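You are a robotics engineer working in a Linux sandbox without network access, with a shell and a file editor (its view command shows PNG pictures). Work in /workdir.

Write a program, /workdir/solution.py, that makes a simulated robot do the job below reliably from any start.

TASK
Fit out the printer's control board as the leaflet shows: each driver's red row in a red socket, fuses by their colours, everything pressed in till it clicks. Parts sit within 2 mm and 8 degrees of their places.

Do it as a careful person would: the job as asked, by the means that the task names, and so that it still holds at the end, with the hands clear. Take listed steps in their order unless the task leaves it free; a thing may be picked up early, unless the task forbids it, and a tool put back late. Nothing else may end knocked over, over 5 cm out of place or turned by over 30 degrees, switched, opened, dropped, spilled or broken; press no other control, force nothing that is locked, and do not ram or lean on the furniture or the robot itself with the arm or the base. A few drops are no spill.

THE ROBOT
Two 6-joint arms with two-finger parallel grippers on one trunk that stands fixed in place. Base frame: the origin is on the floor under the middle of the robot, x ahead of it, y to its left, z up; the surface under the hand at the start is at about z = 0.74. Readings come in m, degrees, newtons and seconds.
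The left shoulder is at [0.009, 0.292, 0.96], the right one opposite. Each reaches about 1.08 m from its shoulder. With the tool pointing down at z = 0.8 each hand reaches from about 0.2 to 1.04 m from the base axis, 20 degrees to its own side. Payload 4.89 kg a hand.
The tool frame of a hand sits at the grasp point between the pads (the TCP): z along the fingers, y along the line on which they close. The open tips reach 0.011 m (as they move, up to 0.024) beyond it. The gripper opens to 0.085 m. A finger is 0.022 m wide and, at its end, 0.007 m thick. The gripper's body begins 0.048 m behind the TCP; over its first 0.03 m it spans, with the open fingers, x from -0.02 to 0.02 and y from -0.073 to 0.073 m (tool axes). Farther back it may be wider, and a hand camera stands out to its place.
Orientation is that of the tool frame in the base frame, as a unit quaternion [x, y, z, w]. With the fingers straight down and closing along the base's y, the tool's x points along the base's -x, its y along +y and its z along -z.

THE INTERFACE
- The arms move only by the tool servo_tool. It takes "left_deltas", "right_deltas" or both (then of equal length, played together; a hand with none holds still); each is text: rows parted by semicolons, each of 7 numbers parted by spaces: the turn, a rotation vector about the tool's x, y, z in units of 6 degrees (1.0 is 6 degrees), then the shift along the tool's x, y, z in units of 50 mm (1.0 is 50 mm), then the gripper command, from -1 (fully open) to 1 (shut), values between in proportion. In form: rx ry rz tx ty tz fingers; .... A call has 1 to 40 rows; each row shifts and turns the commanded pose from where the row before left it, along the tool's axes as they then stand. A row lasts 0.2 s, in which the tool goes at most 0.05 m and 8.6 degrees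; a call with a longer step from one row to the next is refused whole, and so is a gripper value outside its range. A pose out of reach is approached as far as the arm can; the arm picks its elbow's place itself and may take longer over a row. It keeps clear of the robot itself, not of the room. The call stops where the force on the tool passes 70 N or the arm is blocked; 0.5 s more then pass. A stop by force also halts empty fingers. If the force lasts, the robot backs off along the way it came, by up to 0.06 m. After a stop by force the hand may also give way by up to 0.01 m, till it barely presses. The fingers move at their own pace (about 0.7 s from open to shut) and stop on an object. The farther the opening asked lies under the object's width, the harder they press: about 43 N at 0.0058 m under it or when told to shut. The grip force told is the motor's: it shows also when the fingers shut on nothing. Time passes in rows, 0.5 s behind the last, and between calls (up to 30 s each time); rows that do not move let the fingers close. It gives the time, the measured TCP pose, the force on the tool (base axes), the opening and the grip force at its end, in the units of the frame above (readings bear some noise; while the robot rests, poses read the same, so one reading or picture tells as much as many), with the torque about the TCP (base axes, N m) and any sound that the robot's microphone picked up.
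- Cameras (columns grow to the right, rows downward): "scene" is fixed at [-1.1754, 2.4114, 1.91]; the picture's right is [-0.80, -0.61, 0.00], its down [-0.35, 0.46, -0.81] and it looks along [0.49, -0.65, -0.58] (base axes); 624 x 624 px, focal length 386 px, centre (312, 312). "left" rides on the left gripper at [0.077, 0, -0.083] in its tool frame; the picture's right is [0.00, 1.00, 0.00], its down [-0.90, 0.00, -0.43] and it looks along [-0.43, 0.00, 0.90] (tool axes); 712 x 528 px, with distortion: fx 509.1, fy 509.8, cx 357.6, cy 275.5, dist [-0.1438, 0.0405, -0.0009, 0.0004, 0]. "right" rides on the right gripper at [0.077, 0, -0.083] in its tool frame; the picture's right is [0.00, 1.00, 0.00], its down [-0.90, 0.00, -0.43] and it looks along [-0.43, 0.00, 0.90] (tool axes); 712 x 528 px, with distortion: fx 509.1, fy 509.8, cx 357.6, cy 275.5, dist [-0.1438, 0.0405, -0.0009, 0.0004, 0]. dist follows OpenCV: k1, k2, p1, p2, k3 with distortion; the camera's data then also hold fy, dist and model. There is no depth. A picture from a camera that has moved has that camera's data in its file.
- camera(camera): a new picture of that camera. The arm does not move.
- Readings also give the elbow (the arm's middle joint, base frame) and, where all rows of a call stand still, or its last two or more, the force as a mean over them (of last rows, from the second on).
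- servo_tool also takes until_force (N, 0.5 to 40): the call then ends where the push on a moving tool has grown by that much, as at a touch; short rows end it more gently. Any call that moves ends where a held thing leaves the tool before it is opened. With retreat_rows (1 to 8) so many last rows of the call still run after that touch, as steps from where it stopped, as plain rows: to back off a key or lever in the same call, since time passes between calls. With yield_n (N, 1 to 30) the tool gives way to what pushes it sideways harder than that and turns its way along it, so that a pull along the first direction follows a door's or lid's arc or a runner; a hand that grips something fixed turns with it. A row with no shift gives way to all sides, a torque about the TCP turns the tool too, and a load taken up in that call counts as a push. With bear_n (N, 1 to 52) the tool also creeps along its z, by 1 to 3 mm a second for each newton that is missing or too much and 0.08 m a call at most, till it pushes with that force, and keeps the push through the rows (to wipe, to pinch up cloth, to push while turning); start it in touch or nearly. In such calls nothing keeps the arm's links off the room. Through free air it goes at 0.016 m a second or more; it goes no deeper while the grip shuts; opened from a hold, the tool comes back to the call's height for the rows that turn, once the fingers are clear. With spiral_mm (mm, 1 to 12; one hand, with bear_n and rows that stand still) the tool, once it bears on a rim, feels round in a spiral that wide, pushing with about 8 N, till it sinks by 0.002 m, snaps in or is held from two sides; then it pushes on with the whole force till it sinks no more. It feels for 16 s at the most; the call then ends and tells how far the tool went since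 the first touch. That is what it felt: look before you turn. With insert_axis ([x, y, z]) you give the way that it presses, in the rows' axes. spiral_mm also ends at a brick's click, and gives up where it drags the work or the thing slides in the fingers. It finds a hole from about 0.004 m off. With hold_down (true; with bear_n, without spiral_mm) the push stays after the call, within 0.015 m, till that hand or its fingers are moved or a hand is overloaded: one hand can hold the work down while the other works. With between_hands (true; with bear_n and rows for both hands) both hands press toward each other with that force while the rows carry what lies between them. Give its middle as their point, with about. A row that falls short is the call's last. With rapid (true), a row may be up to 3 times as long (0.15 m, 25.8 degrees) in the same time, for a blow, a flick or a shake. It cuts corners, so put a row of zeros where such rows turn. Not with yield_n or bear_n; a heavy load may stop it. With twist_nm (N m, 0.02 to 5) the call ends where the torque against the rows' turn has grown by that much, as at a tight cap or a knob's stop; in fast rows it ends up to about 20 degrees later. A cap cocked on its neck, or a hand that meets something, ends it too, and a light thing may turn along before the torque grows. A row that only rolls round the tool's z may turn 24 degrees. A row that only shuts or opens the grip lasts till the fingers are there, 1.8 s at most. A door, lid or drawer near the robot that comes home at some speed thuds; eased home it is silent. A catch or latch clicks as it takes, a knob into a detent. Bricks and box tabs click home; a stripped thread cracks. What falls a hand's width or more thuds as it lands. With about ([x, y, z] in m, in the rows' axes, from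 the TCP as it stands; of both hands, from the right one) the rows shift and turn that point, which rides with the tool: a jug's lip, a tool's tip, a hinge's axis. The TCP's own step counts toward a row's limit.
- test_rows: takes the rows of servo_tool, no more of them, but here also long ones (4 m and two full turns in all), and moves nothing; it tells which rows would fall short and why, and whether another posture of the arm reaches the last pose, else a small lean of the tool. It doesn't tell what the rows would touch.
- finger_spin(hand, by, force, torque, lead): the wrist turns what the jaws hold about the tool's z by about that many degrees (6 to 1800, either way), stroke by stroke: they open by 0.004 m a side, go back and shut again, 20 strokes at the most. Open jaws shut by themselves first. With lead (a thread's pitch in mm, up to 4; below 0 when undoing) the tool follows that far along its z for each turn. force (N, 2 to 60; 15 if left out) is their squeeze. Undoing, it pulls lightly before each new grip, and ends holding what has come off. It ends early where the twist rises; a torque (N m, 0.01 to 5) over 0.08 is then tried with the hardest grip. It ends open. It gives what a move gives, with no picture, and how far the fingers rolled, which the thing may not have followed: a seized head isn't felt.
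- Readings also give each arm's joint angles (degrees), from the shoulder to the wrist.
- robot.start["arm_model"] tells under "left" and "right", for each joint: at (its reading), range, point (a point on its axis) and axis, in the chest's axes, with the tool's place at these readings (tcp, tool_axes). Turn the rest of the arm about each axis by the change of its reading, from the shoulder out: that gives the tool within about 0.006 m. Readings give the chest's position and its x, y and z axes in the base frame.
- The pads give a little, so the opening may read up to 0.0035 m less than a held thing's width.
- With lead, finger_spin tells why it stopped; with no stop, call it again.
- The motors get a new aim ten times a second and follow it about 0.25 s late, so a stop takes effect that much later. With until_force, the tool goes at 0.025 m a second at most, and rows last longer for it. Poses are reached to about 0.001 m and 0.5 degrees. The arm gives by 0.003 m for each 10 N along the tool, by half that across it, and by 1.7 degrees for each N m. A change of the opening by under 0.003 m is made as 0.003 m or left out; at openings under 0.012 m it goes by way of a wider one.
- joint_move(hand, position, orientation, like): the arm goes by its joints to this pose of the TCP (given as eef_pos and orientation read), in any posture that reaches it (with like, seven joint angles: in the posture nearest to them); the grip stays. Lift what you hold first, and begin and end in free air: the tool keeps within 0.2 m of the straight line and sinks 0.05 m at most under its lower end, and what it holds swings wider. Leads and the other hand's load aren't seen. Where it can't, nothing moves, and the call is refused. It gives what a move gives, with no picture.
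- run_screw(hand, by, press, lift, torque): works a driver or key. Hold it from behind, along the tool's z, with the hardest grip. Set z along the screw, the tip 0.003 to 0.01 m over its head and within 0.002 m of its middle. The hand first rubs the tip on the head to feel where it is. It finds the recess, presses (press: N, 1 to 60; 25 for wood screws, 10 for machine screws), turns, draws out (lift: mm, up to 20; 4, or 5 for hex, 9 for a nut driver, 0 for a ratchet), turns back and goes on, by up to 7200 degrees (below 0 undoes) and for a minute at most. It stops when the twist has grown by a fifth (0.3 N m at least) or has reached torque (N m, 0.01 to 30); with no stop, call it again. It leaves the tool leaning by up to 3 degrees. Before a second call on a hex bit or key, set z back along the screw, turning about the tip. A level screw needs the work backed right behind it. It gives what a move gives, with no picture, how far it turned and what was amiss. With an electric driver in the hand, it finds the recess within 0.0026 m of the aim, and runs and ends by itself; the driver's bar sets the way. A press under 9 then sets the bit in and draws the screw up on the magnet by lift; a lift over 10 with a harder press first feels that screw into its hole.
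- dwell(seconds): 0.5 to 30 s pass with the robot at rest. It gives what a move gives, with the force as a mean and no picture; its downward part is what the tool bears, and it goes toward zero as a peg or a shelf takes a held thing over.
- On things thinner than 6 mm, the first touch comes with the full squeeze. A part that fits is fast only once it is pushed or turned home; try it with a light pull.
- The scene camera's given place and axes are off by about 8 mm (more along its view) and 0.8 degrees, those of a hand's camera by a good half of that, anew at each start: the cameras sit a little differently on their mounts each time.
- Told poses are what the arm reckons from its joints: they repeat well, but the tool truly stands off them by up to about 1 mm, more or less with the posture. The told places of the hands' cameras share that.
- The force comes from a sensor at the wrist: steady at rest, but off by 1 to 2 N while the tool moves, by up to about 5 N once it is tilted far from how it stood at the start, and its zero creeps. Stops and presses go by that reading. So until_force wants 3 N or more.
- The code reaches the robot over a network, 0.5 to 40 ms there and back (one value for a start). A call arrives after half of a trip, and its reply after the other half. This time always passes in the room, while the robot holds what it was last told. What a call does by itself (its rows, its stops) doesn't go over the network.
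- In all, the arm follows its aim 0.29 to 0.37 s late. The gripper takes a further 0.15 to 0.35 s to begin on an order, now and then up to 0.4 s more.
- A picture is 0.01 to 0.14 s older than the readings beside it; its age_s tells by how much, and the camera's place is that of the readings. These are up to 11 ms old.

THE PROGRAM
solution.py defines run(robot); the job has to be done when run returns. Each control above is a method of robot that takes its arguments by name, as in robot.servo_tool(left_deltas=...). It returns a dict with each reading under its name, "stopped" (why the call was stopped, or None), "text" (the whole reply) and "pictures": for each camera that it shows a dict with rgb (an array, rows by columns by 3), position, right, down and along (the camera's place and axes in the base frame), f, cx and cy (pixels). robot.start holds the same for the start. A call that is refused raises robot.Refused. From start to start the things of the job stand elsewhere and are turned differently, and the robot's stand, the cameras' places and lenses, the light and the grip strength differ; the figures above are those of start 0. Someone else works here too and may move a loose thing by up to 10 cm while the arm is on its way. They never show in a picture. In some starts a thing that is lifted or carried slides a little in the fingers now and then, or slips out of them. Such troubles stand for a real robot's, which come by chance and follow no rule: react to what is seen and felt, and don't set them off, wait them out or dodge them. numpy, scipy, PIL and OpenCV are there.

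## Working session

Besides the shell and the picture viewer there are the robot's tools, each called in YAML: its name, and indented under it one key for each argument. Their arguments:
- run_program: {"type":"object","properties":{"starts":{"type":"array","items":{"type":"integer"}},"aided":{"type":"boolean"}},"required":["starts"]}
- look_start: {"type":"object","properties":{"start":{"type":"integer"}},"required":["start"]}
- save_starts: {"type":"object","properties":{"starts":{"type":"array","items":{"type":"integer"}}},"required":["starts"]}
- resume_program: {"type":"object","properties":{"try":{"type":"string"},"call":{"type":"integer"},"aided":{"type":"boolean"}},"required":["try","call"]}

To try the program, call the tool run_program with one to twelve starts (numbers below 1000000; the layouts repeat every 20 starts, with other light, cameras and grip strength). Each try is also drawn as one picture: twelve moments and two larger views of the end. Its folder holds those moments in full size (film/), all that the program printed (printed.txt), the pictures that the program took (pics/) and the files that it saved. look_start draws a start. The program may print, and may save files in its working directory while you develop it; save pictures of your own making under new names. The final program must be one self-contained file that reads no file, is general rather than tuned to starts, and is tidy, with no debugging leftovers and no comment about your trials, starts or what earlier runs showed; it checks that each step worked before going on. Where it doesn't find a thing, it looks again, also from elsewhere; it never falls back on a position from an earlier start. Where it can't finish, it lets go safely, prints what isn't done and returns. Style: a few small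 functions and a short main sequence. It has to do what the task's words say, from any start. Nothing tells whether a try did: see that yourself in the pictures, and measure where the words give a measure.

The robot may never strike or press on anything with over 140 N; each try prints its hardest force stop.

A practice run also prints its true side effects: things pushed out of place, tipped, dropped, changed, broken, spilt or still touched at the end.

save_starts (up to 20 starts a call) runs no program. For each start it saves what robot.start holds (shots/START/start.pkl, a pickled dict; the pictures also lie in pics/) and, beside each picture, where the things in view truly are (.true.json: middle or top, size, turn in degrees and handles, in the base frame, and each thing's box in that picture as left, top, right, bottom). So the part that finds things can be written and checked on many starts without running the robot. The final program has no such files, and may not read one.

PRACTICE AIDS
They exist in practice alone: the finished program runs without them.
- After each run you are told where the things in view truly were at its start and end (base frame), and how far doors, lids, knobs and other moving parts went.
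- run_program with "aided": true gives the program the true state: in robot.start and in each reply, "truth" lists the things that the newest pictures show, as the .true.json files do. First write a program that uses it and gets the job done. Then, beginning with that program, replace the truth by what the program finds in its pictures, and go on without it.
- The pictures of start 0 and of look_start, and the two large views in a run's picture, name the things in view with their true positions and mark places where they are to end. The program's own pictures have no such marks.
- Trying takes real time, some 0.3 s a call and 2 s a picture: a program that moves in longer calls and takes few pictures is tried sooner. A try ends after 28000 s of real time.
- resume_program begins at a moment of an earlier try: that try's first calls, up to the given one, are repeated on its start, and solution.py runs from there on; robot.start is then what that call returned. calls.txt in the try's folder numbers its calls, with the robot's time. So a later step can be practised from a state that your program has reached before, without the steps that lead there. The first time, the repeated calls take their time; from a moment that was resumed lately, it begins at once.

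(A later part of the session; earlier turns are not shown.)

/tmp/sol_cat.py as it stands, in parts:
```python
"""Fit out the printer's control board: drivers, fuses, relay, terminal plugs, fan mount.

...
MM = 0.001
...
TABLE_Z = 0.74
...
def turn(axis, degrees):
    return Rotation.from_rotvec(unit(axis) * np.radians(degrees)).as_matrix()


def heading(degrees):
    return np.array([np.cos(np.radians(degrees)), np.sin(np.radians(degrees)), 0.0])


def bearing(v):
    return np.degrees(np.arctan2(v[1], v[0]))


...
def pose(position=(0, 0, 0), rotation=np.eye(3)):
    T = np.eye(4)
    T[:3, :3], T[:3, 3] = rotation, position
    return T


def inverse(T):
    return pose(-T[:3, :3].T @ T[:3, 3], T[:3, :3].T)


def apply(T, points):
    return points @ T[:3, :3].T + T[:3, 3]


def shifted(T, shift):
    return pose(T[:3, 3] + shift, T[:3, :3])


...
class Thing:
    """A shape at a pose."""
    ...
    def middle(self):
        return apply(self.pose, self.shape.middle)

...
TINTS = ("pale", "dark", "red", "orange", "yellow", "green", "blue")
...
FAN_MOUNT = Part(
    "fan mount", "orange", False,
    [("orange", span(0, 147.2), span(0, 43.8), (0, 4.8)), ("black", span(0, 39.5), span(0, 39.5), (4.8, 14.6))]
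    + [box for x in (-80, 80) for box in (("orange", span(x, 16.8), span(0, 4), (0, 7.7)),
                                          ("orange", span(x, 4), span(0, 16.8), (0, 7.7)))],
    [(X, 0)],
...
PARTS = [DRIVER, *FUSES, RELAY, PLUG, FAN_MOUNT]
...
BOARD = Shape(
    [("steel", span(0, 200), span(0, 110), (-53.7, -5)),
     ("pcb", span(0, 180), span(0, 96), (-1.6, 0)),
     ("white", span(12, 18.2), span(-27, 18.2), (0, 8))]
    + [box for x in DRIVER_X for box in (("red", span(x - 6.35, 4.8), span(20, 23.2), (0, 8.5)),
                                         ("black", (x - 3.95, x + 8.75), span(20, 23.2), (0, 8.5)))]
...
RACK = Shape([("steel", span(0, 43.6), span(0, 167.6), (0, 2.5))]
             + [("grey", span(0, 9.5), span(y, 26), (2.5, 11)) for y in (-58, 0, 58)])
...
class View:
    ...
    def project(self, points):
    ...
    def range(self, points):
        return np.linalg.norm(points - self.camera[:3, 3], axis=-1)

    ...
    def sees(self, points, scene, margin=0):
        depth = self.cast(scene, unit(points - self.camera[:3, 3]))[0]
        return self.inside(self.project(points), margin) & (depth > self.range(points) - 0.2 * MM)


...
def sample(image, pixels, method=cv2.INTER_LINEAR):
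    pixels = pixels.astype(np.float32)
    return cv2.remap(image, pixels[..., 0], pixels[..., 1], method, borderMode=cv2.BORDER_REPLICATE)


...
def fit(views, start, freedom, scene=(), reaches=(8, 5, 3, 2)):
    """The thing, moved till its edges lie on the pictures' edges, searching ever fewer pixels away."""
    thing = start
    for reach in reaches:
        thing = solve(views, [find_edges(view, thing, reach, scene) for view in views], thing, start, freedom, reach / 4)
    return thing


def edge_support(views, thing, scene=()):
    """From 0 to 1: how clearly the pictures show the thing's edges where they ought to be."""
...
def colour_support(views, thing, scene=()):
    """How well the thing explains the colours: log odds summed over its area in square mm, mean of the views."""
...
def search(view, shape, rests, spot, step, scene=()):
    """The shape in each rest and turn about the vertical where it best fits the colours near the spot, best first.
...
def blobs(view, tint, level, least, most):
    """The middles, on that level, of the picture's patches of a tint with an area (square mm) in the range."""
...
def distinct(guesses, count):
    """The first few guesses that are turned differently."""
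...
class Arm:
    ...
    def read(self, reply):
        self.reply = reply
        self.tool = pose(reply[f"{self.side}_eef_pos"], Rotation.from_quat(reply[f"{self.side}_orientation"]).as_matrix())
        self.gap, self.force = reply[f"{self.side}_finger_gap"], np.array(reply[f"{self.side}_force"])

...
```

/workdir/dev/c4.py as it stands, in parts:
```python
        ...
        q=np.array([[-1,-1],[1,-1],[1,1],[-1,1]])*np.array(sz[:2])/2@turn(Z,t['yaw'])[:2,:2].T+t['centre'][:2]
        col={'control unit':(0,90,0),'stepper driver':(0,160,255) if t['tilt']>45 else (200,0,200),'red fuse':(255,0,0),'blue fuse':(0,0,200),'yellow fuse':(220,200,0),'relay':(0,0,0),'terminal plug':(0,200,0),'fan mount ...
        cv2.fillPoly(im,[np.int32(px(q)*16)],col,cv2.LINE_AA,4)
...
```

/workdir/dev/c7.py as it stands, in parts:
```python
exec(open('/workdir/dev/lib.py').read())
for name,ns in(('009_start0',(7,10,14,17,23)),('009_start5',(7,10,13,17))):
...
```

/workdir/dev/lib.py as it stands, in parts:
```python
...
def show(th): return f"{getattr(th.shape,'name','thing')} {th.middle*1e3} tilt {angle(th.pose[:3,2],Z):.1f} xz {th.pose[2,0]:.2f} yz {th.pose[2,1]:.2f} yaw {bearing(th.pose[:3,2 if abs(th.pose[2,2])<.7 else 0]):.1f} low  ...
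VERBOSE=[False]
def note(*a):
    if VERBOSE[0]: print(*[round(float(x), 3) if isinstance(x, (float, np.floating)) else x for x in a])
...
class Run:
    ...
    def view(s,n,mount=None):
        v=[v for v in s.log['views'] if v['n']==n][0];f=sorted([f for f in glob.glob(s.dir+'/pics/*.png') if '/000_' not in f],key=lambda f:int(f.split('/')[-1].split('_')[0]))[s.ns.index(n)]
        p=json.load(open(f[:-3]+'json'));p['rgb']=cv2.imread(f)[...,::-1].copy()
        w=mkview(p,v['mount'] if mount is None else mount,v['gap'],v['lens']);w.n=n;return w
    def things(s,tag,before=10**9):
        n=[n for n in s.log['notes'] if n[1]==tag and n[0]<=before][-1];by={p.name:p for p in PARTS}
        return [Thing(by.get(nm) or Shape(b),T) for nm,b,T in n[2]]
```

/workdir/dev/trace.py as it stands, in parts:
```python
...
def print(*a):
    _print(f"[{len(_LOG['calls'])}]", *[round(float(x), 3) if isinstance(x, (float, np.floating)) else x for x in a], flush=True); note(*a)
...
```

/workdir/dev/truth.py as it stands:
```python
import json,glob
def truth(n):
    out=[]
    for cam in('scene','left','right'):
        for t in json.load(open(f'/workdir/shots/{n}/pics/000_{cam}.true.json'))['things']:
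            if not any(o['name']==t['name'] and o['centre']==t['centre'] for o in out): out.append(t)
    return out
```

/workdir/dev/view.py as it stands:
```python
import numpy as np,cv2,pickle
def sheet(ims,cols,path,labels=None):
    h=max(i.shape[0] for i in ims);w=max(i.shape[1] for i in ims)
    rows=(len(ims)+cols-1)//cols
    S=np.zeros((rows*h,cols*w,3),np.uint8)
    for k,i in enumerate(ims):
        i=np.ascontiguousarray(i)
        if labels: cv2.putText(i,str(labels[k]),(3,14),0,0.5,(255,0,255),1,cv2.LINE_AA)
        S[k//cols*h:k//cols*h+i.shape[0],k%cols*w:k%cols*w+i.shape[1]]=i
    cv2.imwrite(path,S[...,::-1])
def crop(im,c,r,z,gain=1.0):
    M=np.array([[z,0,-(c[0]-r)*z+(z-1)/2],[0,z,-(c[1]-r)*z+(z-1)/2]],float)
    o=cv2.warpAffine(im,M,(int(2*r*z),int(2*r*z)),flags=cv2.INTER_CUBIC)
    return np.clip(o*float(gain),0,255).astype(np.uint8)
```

View /workdir/v/s.png

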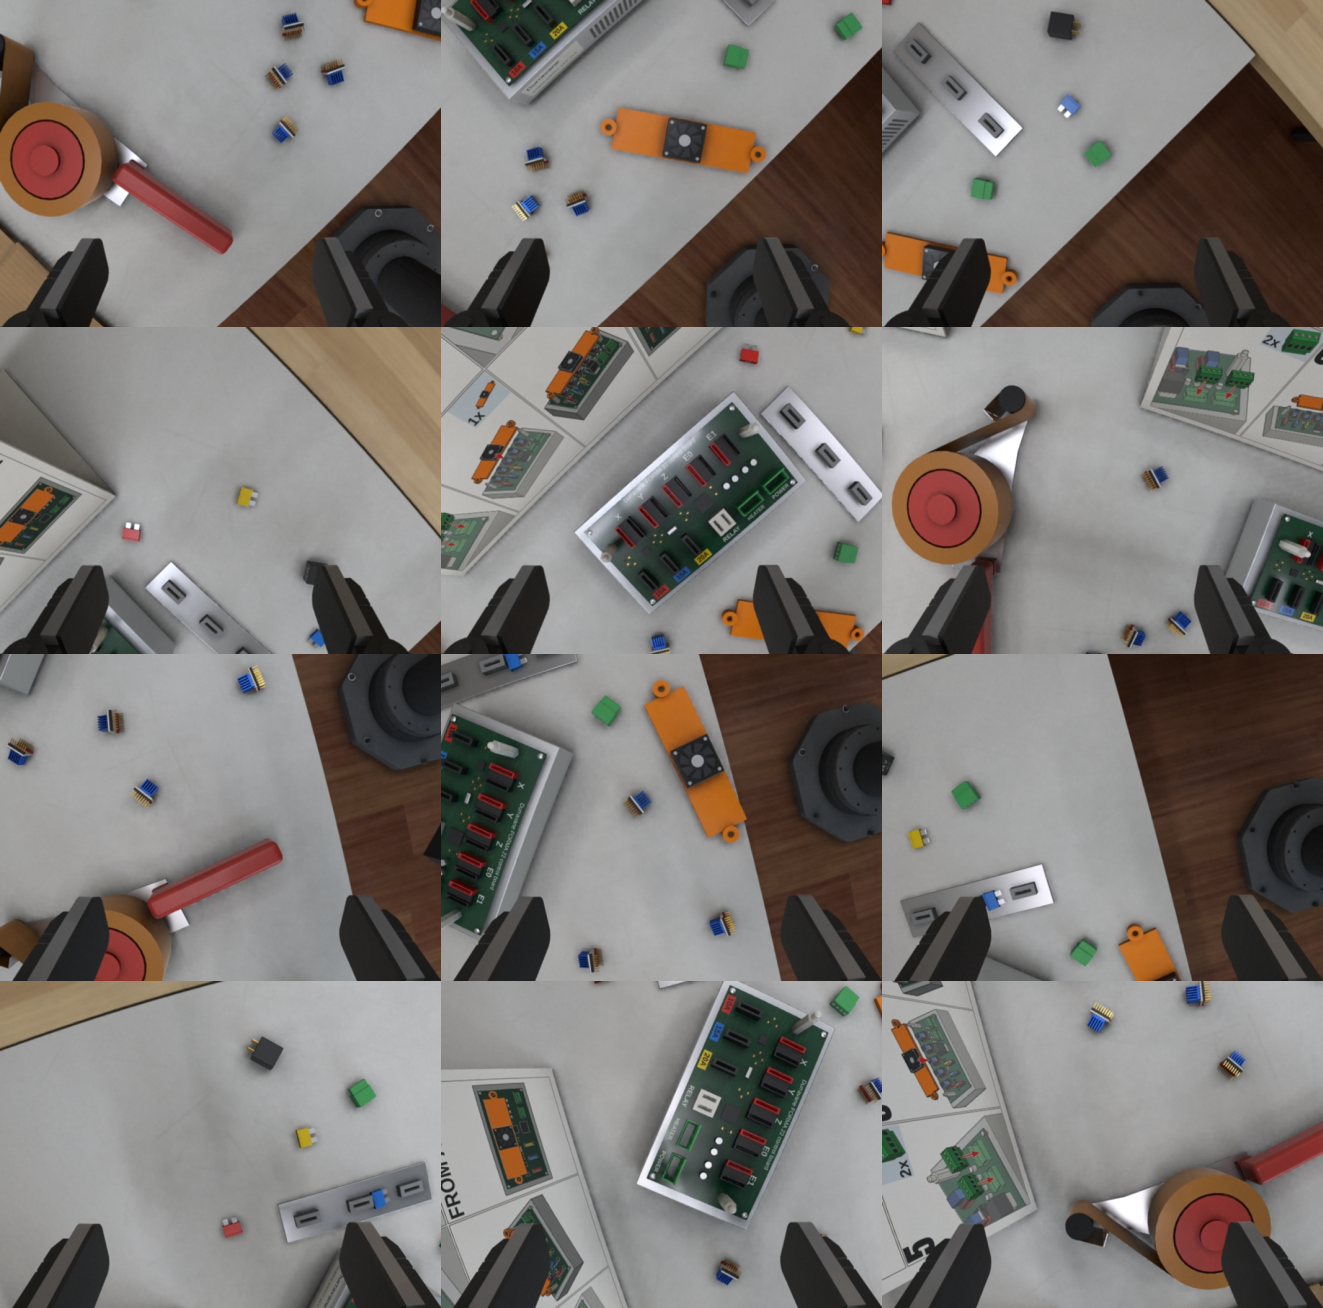

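```bash
cd /workdir; cat dev/c6.py dev/c7.py; cat > src/35_table.py <<'E'
# ---------------------------------------------------------------- the table

class Table:
    """The table top. Its frame lies on the front edge, with x pointing away from the robot.

    The leaflet leans back from about BACK behind the edge, and clutter is taken to be TALL.
    """
    BACK, TALL, CELL = 0.41, 0.065, 2 * MM

    def __init__(self, views, board):
        centre, steps = np.r_[board.middle[:2], TABLE_Z], np.arange(-0.5, 0.5, 4 * MM)
        cells = plane(steps, steps)
        pale = np.sign(mosaic(views, centre + cells, [board], lambda view: (view.tint == 0) - 0.5))
        edges = []
        for yaw in bearing(centre) + np.arange(-50, 50, 0.5):
            profile = np.histogram(cells @ heading(yaw), steps[steps < 0], weights=pale)[0]
            rise = np.correlate(profile, np.repeat([-1, 1], 4))
            edges.append((rise.max(), yaw, steps[rise.argmax() + 4]))
        _, self.yaw, offset = max(edges)
        self.pose = pose(centre + offset * heading(self.yaw), turn(Z, self.yaw))
        front = apply(inverse(self.pose), centre + cells[pale > 0])
        self.ends = np.percentile(front[np.abs(front[:, 0] - 0.03) < 0.02, 1], [0.5, 99.5])
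        self.back = max(self.BACK, apply(inverse(self.pose), board.corners)[:, 0].max())
        self.cells = apply(self.pose, plane(np.arange(0, self.back, self.CELL), np.arange(-0.5, 0.5, self.CELL)))
        self.clutter = np.zeros(self.cells.shape[:2], bool)

    def holds(self, point):
        depth, side, _ = apply(inverse(self.pose), point)
        return 0 < depth < self.back and abs(side) < 0.5

    def map_clutter(self, views, scene):
        """Note the large coloured patches that no known thing accounts for."""
        coloured = np.uint8(mosaic(views, self.cells, scene, lambda view: view.tint > 1) > 0.6)
        self.clutter = cv2.dilate(cv2.morphologyEx(coloured, cv2.MORPH_OPEN, np.ones((7, 7))), np.ones((11, 11))) > 0

    def clearance(self, points):
        """How far the points keep above the table, its neighbours and the leaflet."""
        depth, side, height = apply(inverse(self.pose), points).T
        overhang = np.minimum(-depth, np.minimum(side - self.ends[0], self.ends[1] - side))
        return np.minimum(np.maximum(height, overhang - 8 * MM), self.back + 0.45 * height - depth).min()

    def cluttered(self, points):
        depth, side, _ = apply(inverse(self.pose), points[points[:, 2] < TABLE_Z + self.TALL]).T
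        index = np.c_[depth, side + 0.5] // self.CELL
        return self.clutter[tuple(index[((index >= 0) & (index < self.clutter.shape)).all(1)].astype(int).T)].any()


def plane(xs, ys):
    return np.stack(np.broadcast_arrays(xs[:, None], ys, 0.0), -1)


def mosaic(views, cells, scene, image):
    """The mean of image(view) at each cell over the views that see it, and 0 where none does."""
    seen = np.array([view.sees(cells.reshape(-1, 3), scene).reshape(cells.shape[:2]) for view in views])
    values = [sample(np.float32(image(view)), view.project(cells)) for view in views]
    return (seen * values).sum(0) / np.maximum(seen.sum(0), 1)


def find_rack(views, table, scene):
    """The fuse rack, known by its three dark holders in a row, or None."""
    def darkness(view):
        grey = view.rgb.mean(2)
        return np.minimum(1 - grey / cv2.morphologyEx(grey, cv2.MORPH_CLOSE, np.ones((25, 25))), 0.5)

    dark = np.float32(mosaic(views, table.cells + 0.01 * Z, scene, darkness))
    steps, guesses = np.arange(-45, 46) * table.CELL, []
    for yaw in range(0, 180, 2):
        local = (plane(steps, steps) @ turn(Z, yaw))[..., None, :2]
        inside = ((local > RACK.low[:, :2]) & (local < RACK.high[:, :2])).all(-1)
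        holders = inside[..., 1:].any(-1)
        pattern = 2 * holders / holders.sum() - 2 * inside[..., 0] / inside[..., 0].sum()
        _, score, _, (column, row) = cv2.minMaxLoc(cv2.filter2D(dark, -1, pattern, borderType=cv2.BORDER_CONSTANT))
        guesses.append((score, Thing(RACK, pose(table.cells[row, column], turn(Z, table.yaw + yaw)))))
    score, rack = max(guesses, key=lambda guess: guess[0])
    rack = fit(views, rack, (0.01, 0.01, 2, 2, 2, 0.01), scene, (4, 3, 2))
    note("rack", score, show(rack), edge_support(views, rack, scene))  # DBG
    return rack if score > 0.15 else None


def guess_parts(view, part, spot, scene):
    return search(view, part, [shifted(rest, TABLE_Z * Z) for rest in part.rests], spot, 4 if part is FAN_MOUNT else 15, scene)


def spot_parts(view, table, scene):
    """(score, thing) for every loose part that the picture seems to show."""
    found = []
    for part in PARTS:
        area = (part.radius / MM) ** 2
        for spot in blobs(view, part.tint, TABLE_Z + 7 * MM, 0.15 * area, 3 * area):
            if table.holds(spot) and view.sees(spot[None], scene, 12)[0]:
                thing = guess_parts(view, part, spot, scene)[0]
                found.append((colour_support([view], thing, scene) / area, thing))
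    return found


E
cat > /tmp/a.py <<'E'
exec(open('dev/lib.py').read()); VERBOSE[0]=True
NAMES={'driver':'stepper driver','plug':'terminal plug'}
for name in('010_start0','010_start5'):
    R=Run(name); views=[R.view(n) for n in R.ns[-6:]]; board=R.things('board')[0]; board.shape=BOARD
    t=time.time(); table=Table(views[:3],board); print(table.pose[:3,3],table.yaw,table.ends,time.time()-t)
    T=truth(R.start); found=[]
    for v in views:
        t=time.time(); f=spot_parts(v,table,[board]); found+=f
        for s,th in f:
            d,tn=min((np.linalg.norm(np.array(x['centre'][:2])-th.middle[:2]),x['name']) for x in T)
            e=edge_support([v],fit([v],th,(.1,.1,10,2,2,.1),[board],(3,2)),[board])
            print(f"  {v.n} {th.shape.name:12} {s:.2f} edge {e:.2f} {tn if d<.02 else '-':15} {d*1e3:.0f}")
        print(round(time.time()-t,1),'s')
    t=time.time(); find_rack(views,table,[board]+[th for s,th in found if s>2]); print(time.time()-t)
E
python3 /tmp/a.py
```

```text
exec(open('/workdir/dev/lib.py').read())
log=pickle.load(open('runs/006_start18/log.pkl','rb'))
mount=np.r_[np.radians([0.08,-0.07,0.48]),np.array([-2.1,-5.4,1.4])*MM]
V=[mkview(p,mount,g) for t,p,T,g in log]
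P=dict(driver=[0.678,-0.016,0.747],stand=[0.805,-0.113,0.751],plug=[0.689,-0.461,0.746],fuse=[0.929,-0.248,0.742],relay=[0.93,-0.377,0.748],fan=[0.657,-0.301,0.747])
for t,ids,sh in [('driver',range(6,10),DRIVER),('stand',range(10,13),DRIVER),('plug',range(13,17),PLUG),('fuse',range(17,20),FUSES[0]),('relay',range(20,23),RELAY),('fan',range(23,27),FAN_MOUNT)]:
    ids=list(ids)
    for a,b in zip(ids,ids[1:]):
        vs=[V[a],V[b]];t0=time.time()
        g=search(vs[0],sh,[shifted(r,TABLE_Z*Z) for r in sh.rests],np.array(P[t]),12);t1=time.time()
        g=sorted(g[:16],key=lambda th:-colour_support(vs,th));t2=time.time()
        th=fit(vs,g[0],(3,3,15,3,3,2));t3=time.time()
        print(show(th),round(colour_support(vs,th)),round(edge_support(vs,th),2),np.diff([t0,t1,t2,t3]))
exec(open('/workdir/dev/lib.py').read())
for name,ns in(('009_start0',(7,10,14,17,23)),('009_start5',(7,10,13,17))):
    r=Run(name);m=np.zeros(6);t=time.time()
    vs=[r.view(n,m) for n in ns];S=[(v,find_board(v,BOARD)) for v in vs];print(time.time()-t)
    b=agree(S);print(time.time()-t)
    for v in vs: f=fit([v],b,(.05,.05,1,2,2,2),reaches=(3,2));print((f.middle-b.middle)*1e3,end=' ')
    print()
[ 0.594 -0.175  0.74 ] -0.4564642103850698 [-0.43   0.462] 0.6359987258911133
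  20 driver       3.59 edge 0.81 stepper driver  1
  20 driver       3.38 edge 0.85 stepper driver  1
  20 driver       3.32 edge 0.78 stepper driver  1
  20 driver       2.29 edge 0.80 stepper driver  0
  20 blue fuse    3.55 edge 0.53 stepper driver  10
  20 blue fuse    2.71 edge 0.51 stepper driver  9
  20 blue fuse    2.33 edge 0.38 stepper driver  7
  20 blue fuse    2.08 edge 0.44 stepper driver  8
  20 yellow fuse  0.98 edge 0.49 stepper driver  7
  20 relay        2.87 edge 0.20 fan mount       14
  20 relay        1.47 edge 0.30 fan mount       19
  20 relay        1.82 edge 0.08 -               135
  20 fan mount    1.66 edge 0.09 -               65
  20 fan mount    1.16 edge 0.55 fan mount       6
3.2 s
  23 driver       1.91 edge 0.41 stepper driver  1
  23 driver       3.77 edge 0.81 stepper driver  1
  23 driver       3.25 edge 0.82 stepper driver  2
  23 blue fuse    3.61 edge 0.47 stepper driver  1
  23 blue fuse    2.95 edge 0.54 stepper driver  5
  23 blue fuse    2.24 edge 0.43 stepper driver  5
  23 relay        3.04 edge 0.20 fan mount       15
  23 plug         6.69 edge 0.68 terminal plug   1
  23 plug         8.20 edge 0.69 terminal plug   3
  23 fan mount    2.17 edge 0.69 fan mount       1
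2.6 s
  26 driver       1.50 edge 0.25 blue fuse       3
  26 blue fuse    3.96 edge 0.46 blue fuse       8
  26 yellow fuse  0.76 edge 0.22 relay           5
  26 yellow fuse  0.74 edge 0.29 relay           5
  26 relay        5.56 edge 0.74 relay           3
  26 relay        -2.27 edge 0.20 -               45
  26 relay        -2.34 edge 0.21 -               46
  26 plug         5.32 edge 0.71 terminal plug   1
  26 plug         6.15 edge 0.85 terminal plug   1
  26 fan mount    1.54 edge 0.08 -               226
  26 fan mount    1.43 edge 0.74 fan mount       0
  26 fan mount    1.80 edge 0.33 -               123
2.4 s
  29 driver       2.33 edge 0.49 blue fuse       8
  29 red fuse     3.91 edge 0.80 red fuse        1
  29 blue fuse    3.74 edge 0.85 blue fuse       2
  29 yellow fuse  4.07 edge 0.88 yellow fuse     1
  29 relay        -1.99 edge 0.21 fuse rack       3
  29 fan mount    2.60 edge 0.05 -               193
1.1 s
  32 driver       3.02 edge 0.70 stepper driver  3
  32 red fuse     5.13 edge 0.79 red fuse        3
  32 blue fuse    3.65 edge 0.39 stepper driver  8
  32 relay        -1.92 edge 0.20 -               54
  32 plug         6.57 edge 0.70 terminal plug   4
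  32 fan mount    0.76 edge 0.26 fan mount       8
1.4 s
  35 driver       4.20 edge 0.87 stepper driver  2
  35 driver       2.93 edge 0.82 stepper driver  2
  35 driver       3.40 edge 0.75 stepper driver  2
  35 red fuse     4.59 edge 0.31 -               37
  35 blue fuse    4.34 edge 0.52 stepper driver  7
  35 blue fuse    1.82 edge 0.29 stepper driver  8
  35 blue fuse    2.33 edge 0.32 stepper driver  7
  35 yellow fuse  0.79 edge 0.41 stepper driver  11
  35 relay        5.24 edge 0.20 -               150
  35 relay        -0.05 edge 0.19 -               112
  35 relay        1.06 edge 0.19 -               42
  35 relay        1.05 edge 0.20 -               75
  35 fan mount    0.89 edge 0.11 -               27
2.6 s
rack 0.567 thing [ 802.355 -320.232  745.501] tilt 0.0 xz 0.00 yz 0.00 yaw 89.8 low 0.0 0.5
2.5121665000915527
[0.502 0.34  0.74 ] 44.762901281677145 [-0.371  0.487] 0.5780022144317627
  20 driver       3.68 edge 0.81 stepper driver  1
  20 driver       2.99 edge 0.76 stepper driver  1
  20 driver       5.08 edge 0.83 stepper driver  1
  20 driver       2.60 edge 0.75 stepper driver  1
  20 red fuse     0.30 edge 0.36 stepper driver  4
  20 blue fuse    3.79 edge 0.41 stepper driver  3
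  20 blue fuse    2.67 edge 0.50 stepper driver  8
  20 blue fuse    3.29 edge 0.36 stepper driver  7
  20 blue fuse    2.01 edge 0.33 stepper driver  8
  20 yellow fuse  1.45 edge 0.43 stepper driver  7
  20 yellow fuse  0.72 edge 0.40 stepper driver  7
  20 fan mount    1.00 edge 0.11 -               58
  20 fan mount    0.91 edge 0.14 -               98
3.0 s
  23 driver       3.62 edge 0.29 blue fuse       4
  23 driver       3.79 edge 0.79 stepper driver  2
  23 driver       2.83 edge 0.85 stepper driver  2
  23 driver       3.66 edge 0.78 stepper driver  1
  23 blue fuse    5.33 edge 0.42 blue fuse       9
  23 blue fuse    3.39 edge 0.45 stepper driver  9
  23 blue fuse    2.27 edge 0.50 stepper driver  10
  23 blue fuse    2.35 edge 0.38 stepper driver  7
  23 yellow fuse  1.14 edge 0.47 stepper driver  8
  23 relay        0.27 edge 0.27 -               60
  23 relay        -0.73 edge 0.23 blue fuse       11
  23 relay        -0.48 edge 0.20 blue fuse       11
  23 plug         6.32 edge 0.75 terminal plug   1
2.8 s
  26 driver       3.10 edge 0.38 blue fuse       10
  26 blue fuse    4.68 edge 0.51 blue fuse       9
  26 yellow fuse  5.23 edge 0.52 yellow fuse     8
  26 relay        0.51 edge 0.33 -               53
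  26 plug         6.57 edge 0.71 terminal plug   1
  26 plug         6.14 edge 0.84 terminal plug   1
  26 fan mount    1.96 edge 0.30 -               106
1.6 s
  29 driver       2.08 edge 0.20 blue fuse       7
  29 red fuse     4.09 edge 0.78 red fuse        1
  29 blue fuse    4.82 edge 0.76 blue fuse       4
  29 yellow fuse  4.42 edge 0.89 yellow fuse     2
  29 relay        4.93 edge 0.81 -               98
  29 relay        0.61 edge 0.09 -               71
  29 relay        -1.48 edge 0.24 -               59
  29 relay        -2.24 edge 0.22 -               34
  29 relay        -1.52 edge 0.17 fuse rack       12
  29 plug         7.01 edge 0.75 terminal plug   2
1.7 s
  32 driver       3.49 edge 0.75 stepper driver  0
  32 red fuse     0.24 edge 0.38 stepper driver  3
  32 blue fuse    2.27 edge 0.34 stepper driver  7
  32 yellow fuse  0.07 edge 0.31 stepper driver  9
  32 plug         7.35 edge 0.82 terminal plug   2
1.2 s
  35 driver       4.13 edge 0.81 stepper driver  0
  35 driver       2.85 edge 0.79 stepper driver  1
  35 driver       3.58 edge 0.72 stepper driver  1
  35 blue fuse    4.59 edge 0.44 stepper driver  2
  35 blue fuse    3.47 edge 0.50 stepper driver  1
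  35 blue fuse    2.03 edge 0.38 stepper driver  8
  35 yellow fuse  1.68 edge 0.41 stepper driver  2
  35 yellow fuse  0.43 edge 0.34 stepper driver  11
  35 yellow fuse  0.13 edge 0.45 stepper driver  10
  35 relay        4.75 edge 0.22 -               149
  35 relay        0.47 edge 0.37 -               106
  35 relay        1.34 edge 0.23 -               75
  35 relay        1.03 edge 0.26 -               32
  35 fan mount    0.81 edge 0.11 -               31
2.9 s
rack 0.367 thing [742.372 542.08  745.5  ] tilt 0.0 xz -0.00 yz -0.00 yaw -173.3 low -0.0 0.094
2.4376449584960938
```

```bash
cd /workdir; python3 - <<'E'
s=open('src/35_table.py').read()
s=s[:s.index("def guess_parts")]+'''def likeness(views, thing, scene):
    """How well the thing explains the pictures: near 1 for the right part at the right pose."""
    colour = colour_support(views, thing, scene) / (thing.shape.radius / MM) ** 2
    return edge_support(views, thing, scene) + 0.08 * min(colour, 9) - 0.3 * (colour < 1)


def recognise(views, tint, spot, parts, scene, freedom):
    """(likeness, thing) for the part near the spot that explains the views best."""
    found = []
    for part in parts:
        rests = [shifted(rest, TABLE_Z * Z) for rest in part.rests]
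        guesses = search(views[0], part, rests, spot, 4 if part is FAN_MOUNT else 15, scene)
        for guess in distinct(guesses, 8):
            thing = fit(views, guess, freedom, scene, (5, 3, 2))
            found.append((likeness(views, thing, scene), thing))
    return max(found, key=lambda pair: pair[0])


def spot_parts(view, table, scene):
    """(likeness, thing) for every loose part that the picture seems to show."""
    found = []
    for tint in TINTS[1:]:
        parts = [part for part in PARTS if part.tint == tint]
        area = (parts[0].radius / MM) ** 2
        for spot in blobs(view, tint, TABLE_Z + 7 * MM, 0.15 * area, 3 * area):
            if table.holds(spot) and view.sees(spot[None], scene, 12)[0]:
                found.append(recognise([view], tint, spot, parts, scene, (1, 1, 10, 2, 2, 0.5)))
    return found


'''
open('src/35_table.py','w').write(s)
s=open('/tmp/a.py').read()
s=s.replace("e=edge_support([v],fit([v],th,(.1,.1,10,2,2,.1),[board],(3,2)),[board])","e=edge_support([v],th,[board])").replace('''            print(f"  {v.n}''','''            if s>.55 or th.shape.name in tn and d<.02: print(f"  {v.n}''').replace("if s>2]","if s>.8]")
open('/tmp/a.py','w').write(s)
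E
python3 /tmp/a.py
```

```text
[ 0.594 -0.175  0.74 ] -0.4564642103850698 [-0.43   0.462] 0.5693149566650391
  20 fan mount    0.66 edge 0.56 fan mount       7
  20 driver       1.13 edge 0.82 stepper driver  1
  20 driver       1.12 edge 0.85 stepper driver  1
  20 driver       1.06 edge 0.79 stepper driver  1
  20 driver       1.02 edge 0.80 stepper driver  1
8.3 s
  23 fan mount    0.94 edge 0.76 fan mount       1
  23 plug         1.23 edge 0.72 terminal plug   1
  23 plug         1.42 edge 0.74 terminal plug   3
  23 driver       0.79 edge 0.65 stepper driver  1
  23 driver       1.12 edge 0.81 stepper driver  2
  23 driver       1.10 edge 0.83 stepper driver  1
6.2 s
  26 relay        1.21 edge 0.74 relay           2
  26 fan mount    0.86 edge 0.74 fan mount       1
  26 plug         1.18 edge 0.77 terminal plug   2
  26 plug         1.36 edge 0.88 terminal plug   1
  26 blue fuse    1.02 edge 0.70 blue fuse       1
6.2 s
  29 red fuse     1.13 edge 0.81 red fuse        1
  29 yellow fuse  1.22 edge 0.89 yellow fuse     1
  29 blue fuse    1.14 edge 0.85 blue fuse       2
3.0 s
  32 red fuse     1.21 edge 0.80 red fuse        2
  32 fan mount    0.23 edge 0.46 fan mount       9
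  32 plug         1.34 edge 0.81 terminal plug   2
  32 driver       0.94 edge 0.71 stepper driver  2
4.2 s
  35 relay        0.64 edge 0.25 -               153
  35 red fuse     0.81 edge 0.47 -               35
  35 driver       1.21 edge 0.87 stepper driver  2
  35 driver       1.07 edge 0.83 stepper driver  1
  35 driver       1.09 edge 0.78 stepper driver  2
8.3 s
rack 0.567 thing [ 802.355 -320.232  745.501] tilt 0.0 xz 0.00 yz 0.00 yaw 89.8 low 0.0 0.5
2.495840072631836
[0.502 0.34  0.74 ] 44.762901281677145 [-0.371  0.487] 0.7369630336761475
  20 yellow fuse  0.56 edge 0.48 stepper driver  7
  20 driver       1.13 edge 0.80 stepper driver  1
  20 driver       1.03 edge 0.76 stepper driver  1
  20 driver       1.25 edge 0.83 stepper driver  1
  20 driver       0.97 edge 0.73 stepper driver  1
9.3 s
  23 plug         1.32 edge 0.80 terminal plug   1
  23 blue fuse    1.13 edge 0.73 blue fuse       3
  23 driver       1.12 edge 0.79 stepper driver  1
  23 driver       1.09 edge 0.84 stepper driver  1
  23 driver       1.11 edge 0.79 stepper driver  1
8.6 s
  26 yellow fuse  1.30 edge 0.89 yellow fuse     1
  26 plug         1.24 edge 0.71 terminal plug   0
  26 plug         1.38 edge 0.88 terminal plug   1
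  26 blue fuse    1.09 edge 0.73 blue fuse       1
4.6 s
  29 relay        1.21 edge 0.81 -               98
  29 red fuse     1.11 edge 0.78 red fuse        1
  29 yellow fuse  1.26 edge 0.90 yellow fuse     2
  29 plug         1.34 edge 0.77 terminal plug   2
  29 blue fuse    1.14 edge 0.77 blue fuse       3
5.6 s
  32 plug         1.44 edge 0.82 terminal plug   2
  32 driver       1.07 edge 0.77 stepper driver  1
3.7 s
  35 relay        0.62 edge 0.24 -               149
  35 yellow fuse  0.63 edge 0.53 stepper driver  4
  35 driver       1.16 edge 0.81 stepper driver  1
  35 driver       1.04 edge 0.80 stepper driver  1
  35 driver       1.03 edge 0.73 stepper driver  1
9.0 s
rack 0.367 thing [742.372 542.08  745.5  ] tilt 0.0 xz -0.00 yz -0.00 yaw -173.3 low -0.0 0.094
2.5355818271636963
```

```bash
cd /workdir; cat > /tmp/b.py <<'E'
exec(open('dev/lib.py').read()); VERBOSE[0]=True
ims=[]
for name in('010_start0','010_start5'):
    R=Run(name); views=[R.view(n) for n in R.ns[-6:]]; board=R.things('board')[0]; board.shape=BOARD
    table=Table(views[:3],board)
    def darkness(view):
        grey = view.rgb.mean(2)
        return np.minimum(1 - grey / cv2.morphologyEx(grey, cv2.MORPH_CLOSE, np.ones((25, 25))), 0.5)
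    dark = np.float32(mosaic(views, table.cells + 0.01 * Z, [board], darkness))
    table.map_clutter(views,[board])
    im=np.dstack([np.uint8(dark*500)]*3); im[...,0]=np.maximum(im[...,0],table.clutter*90)
    ims.append(cv2.resize(im[::-1,::-1],None,fx=2,fy=2))
sheet(ims,1,'v/s.png')
E
python3 /tmp/b.py
```

```text
(no output)
```

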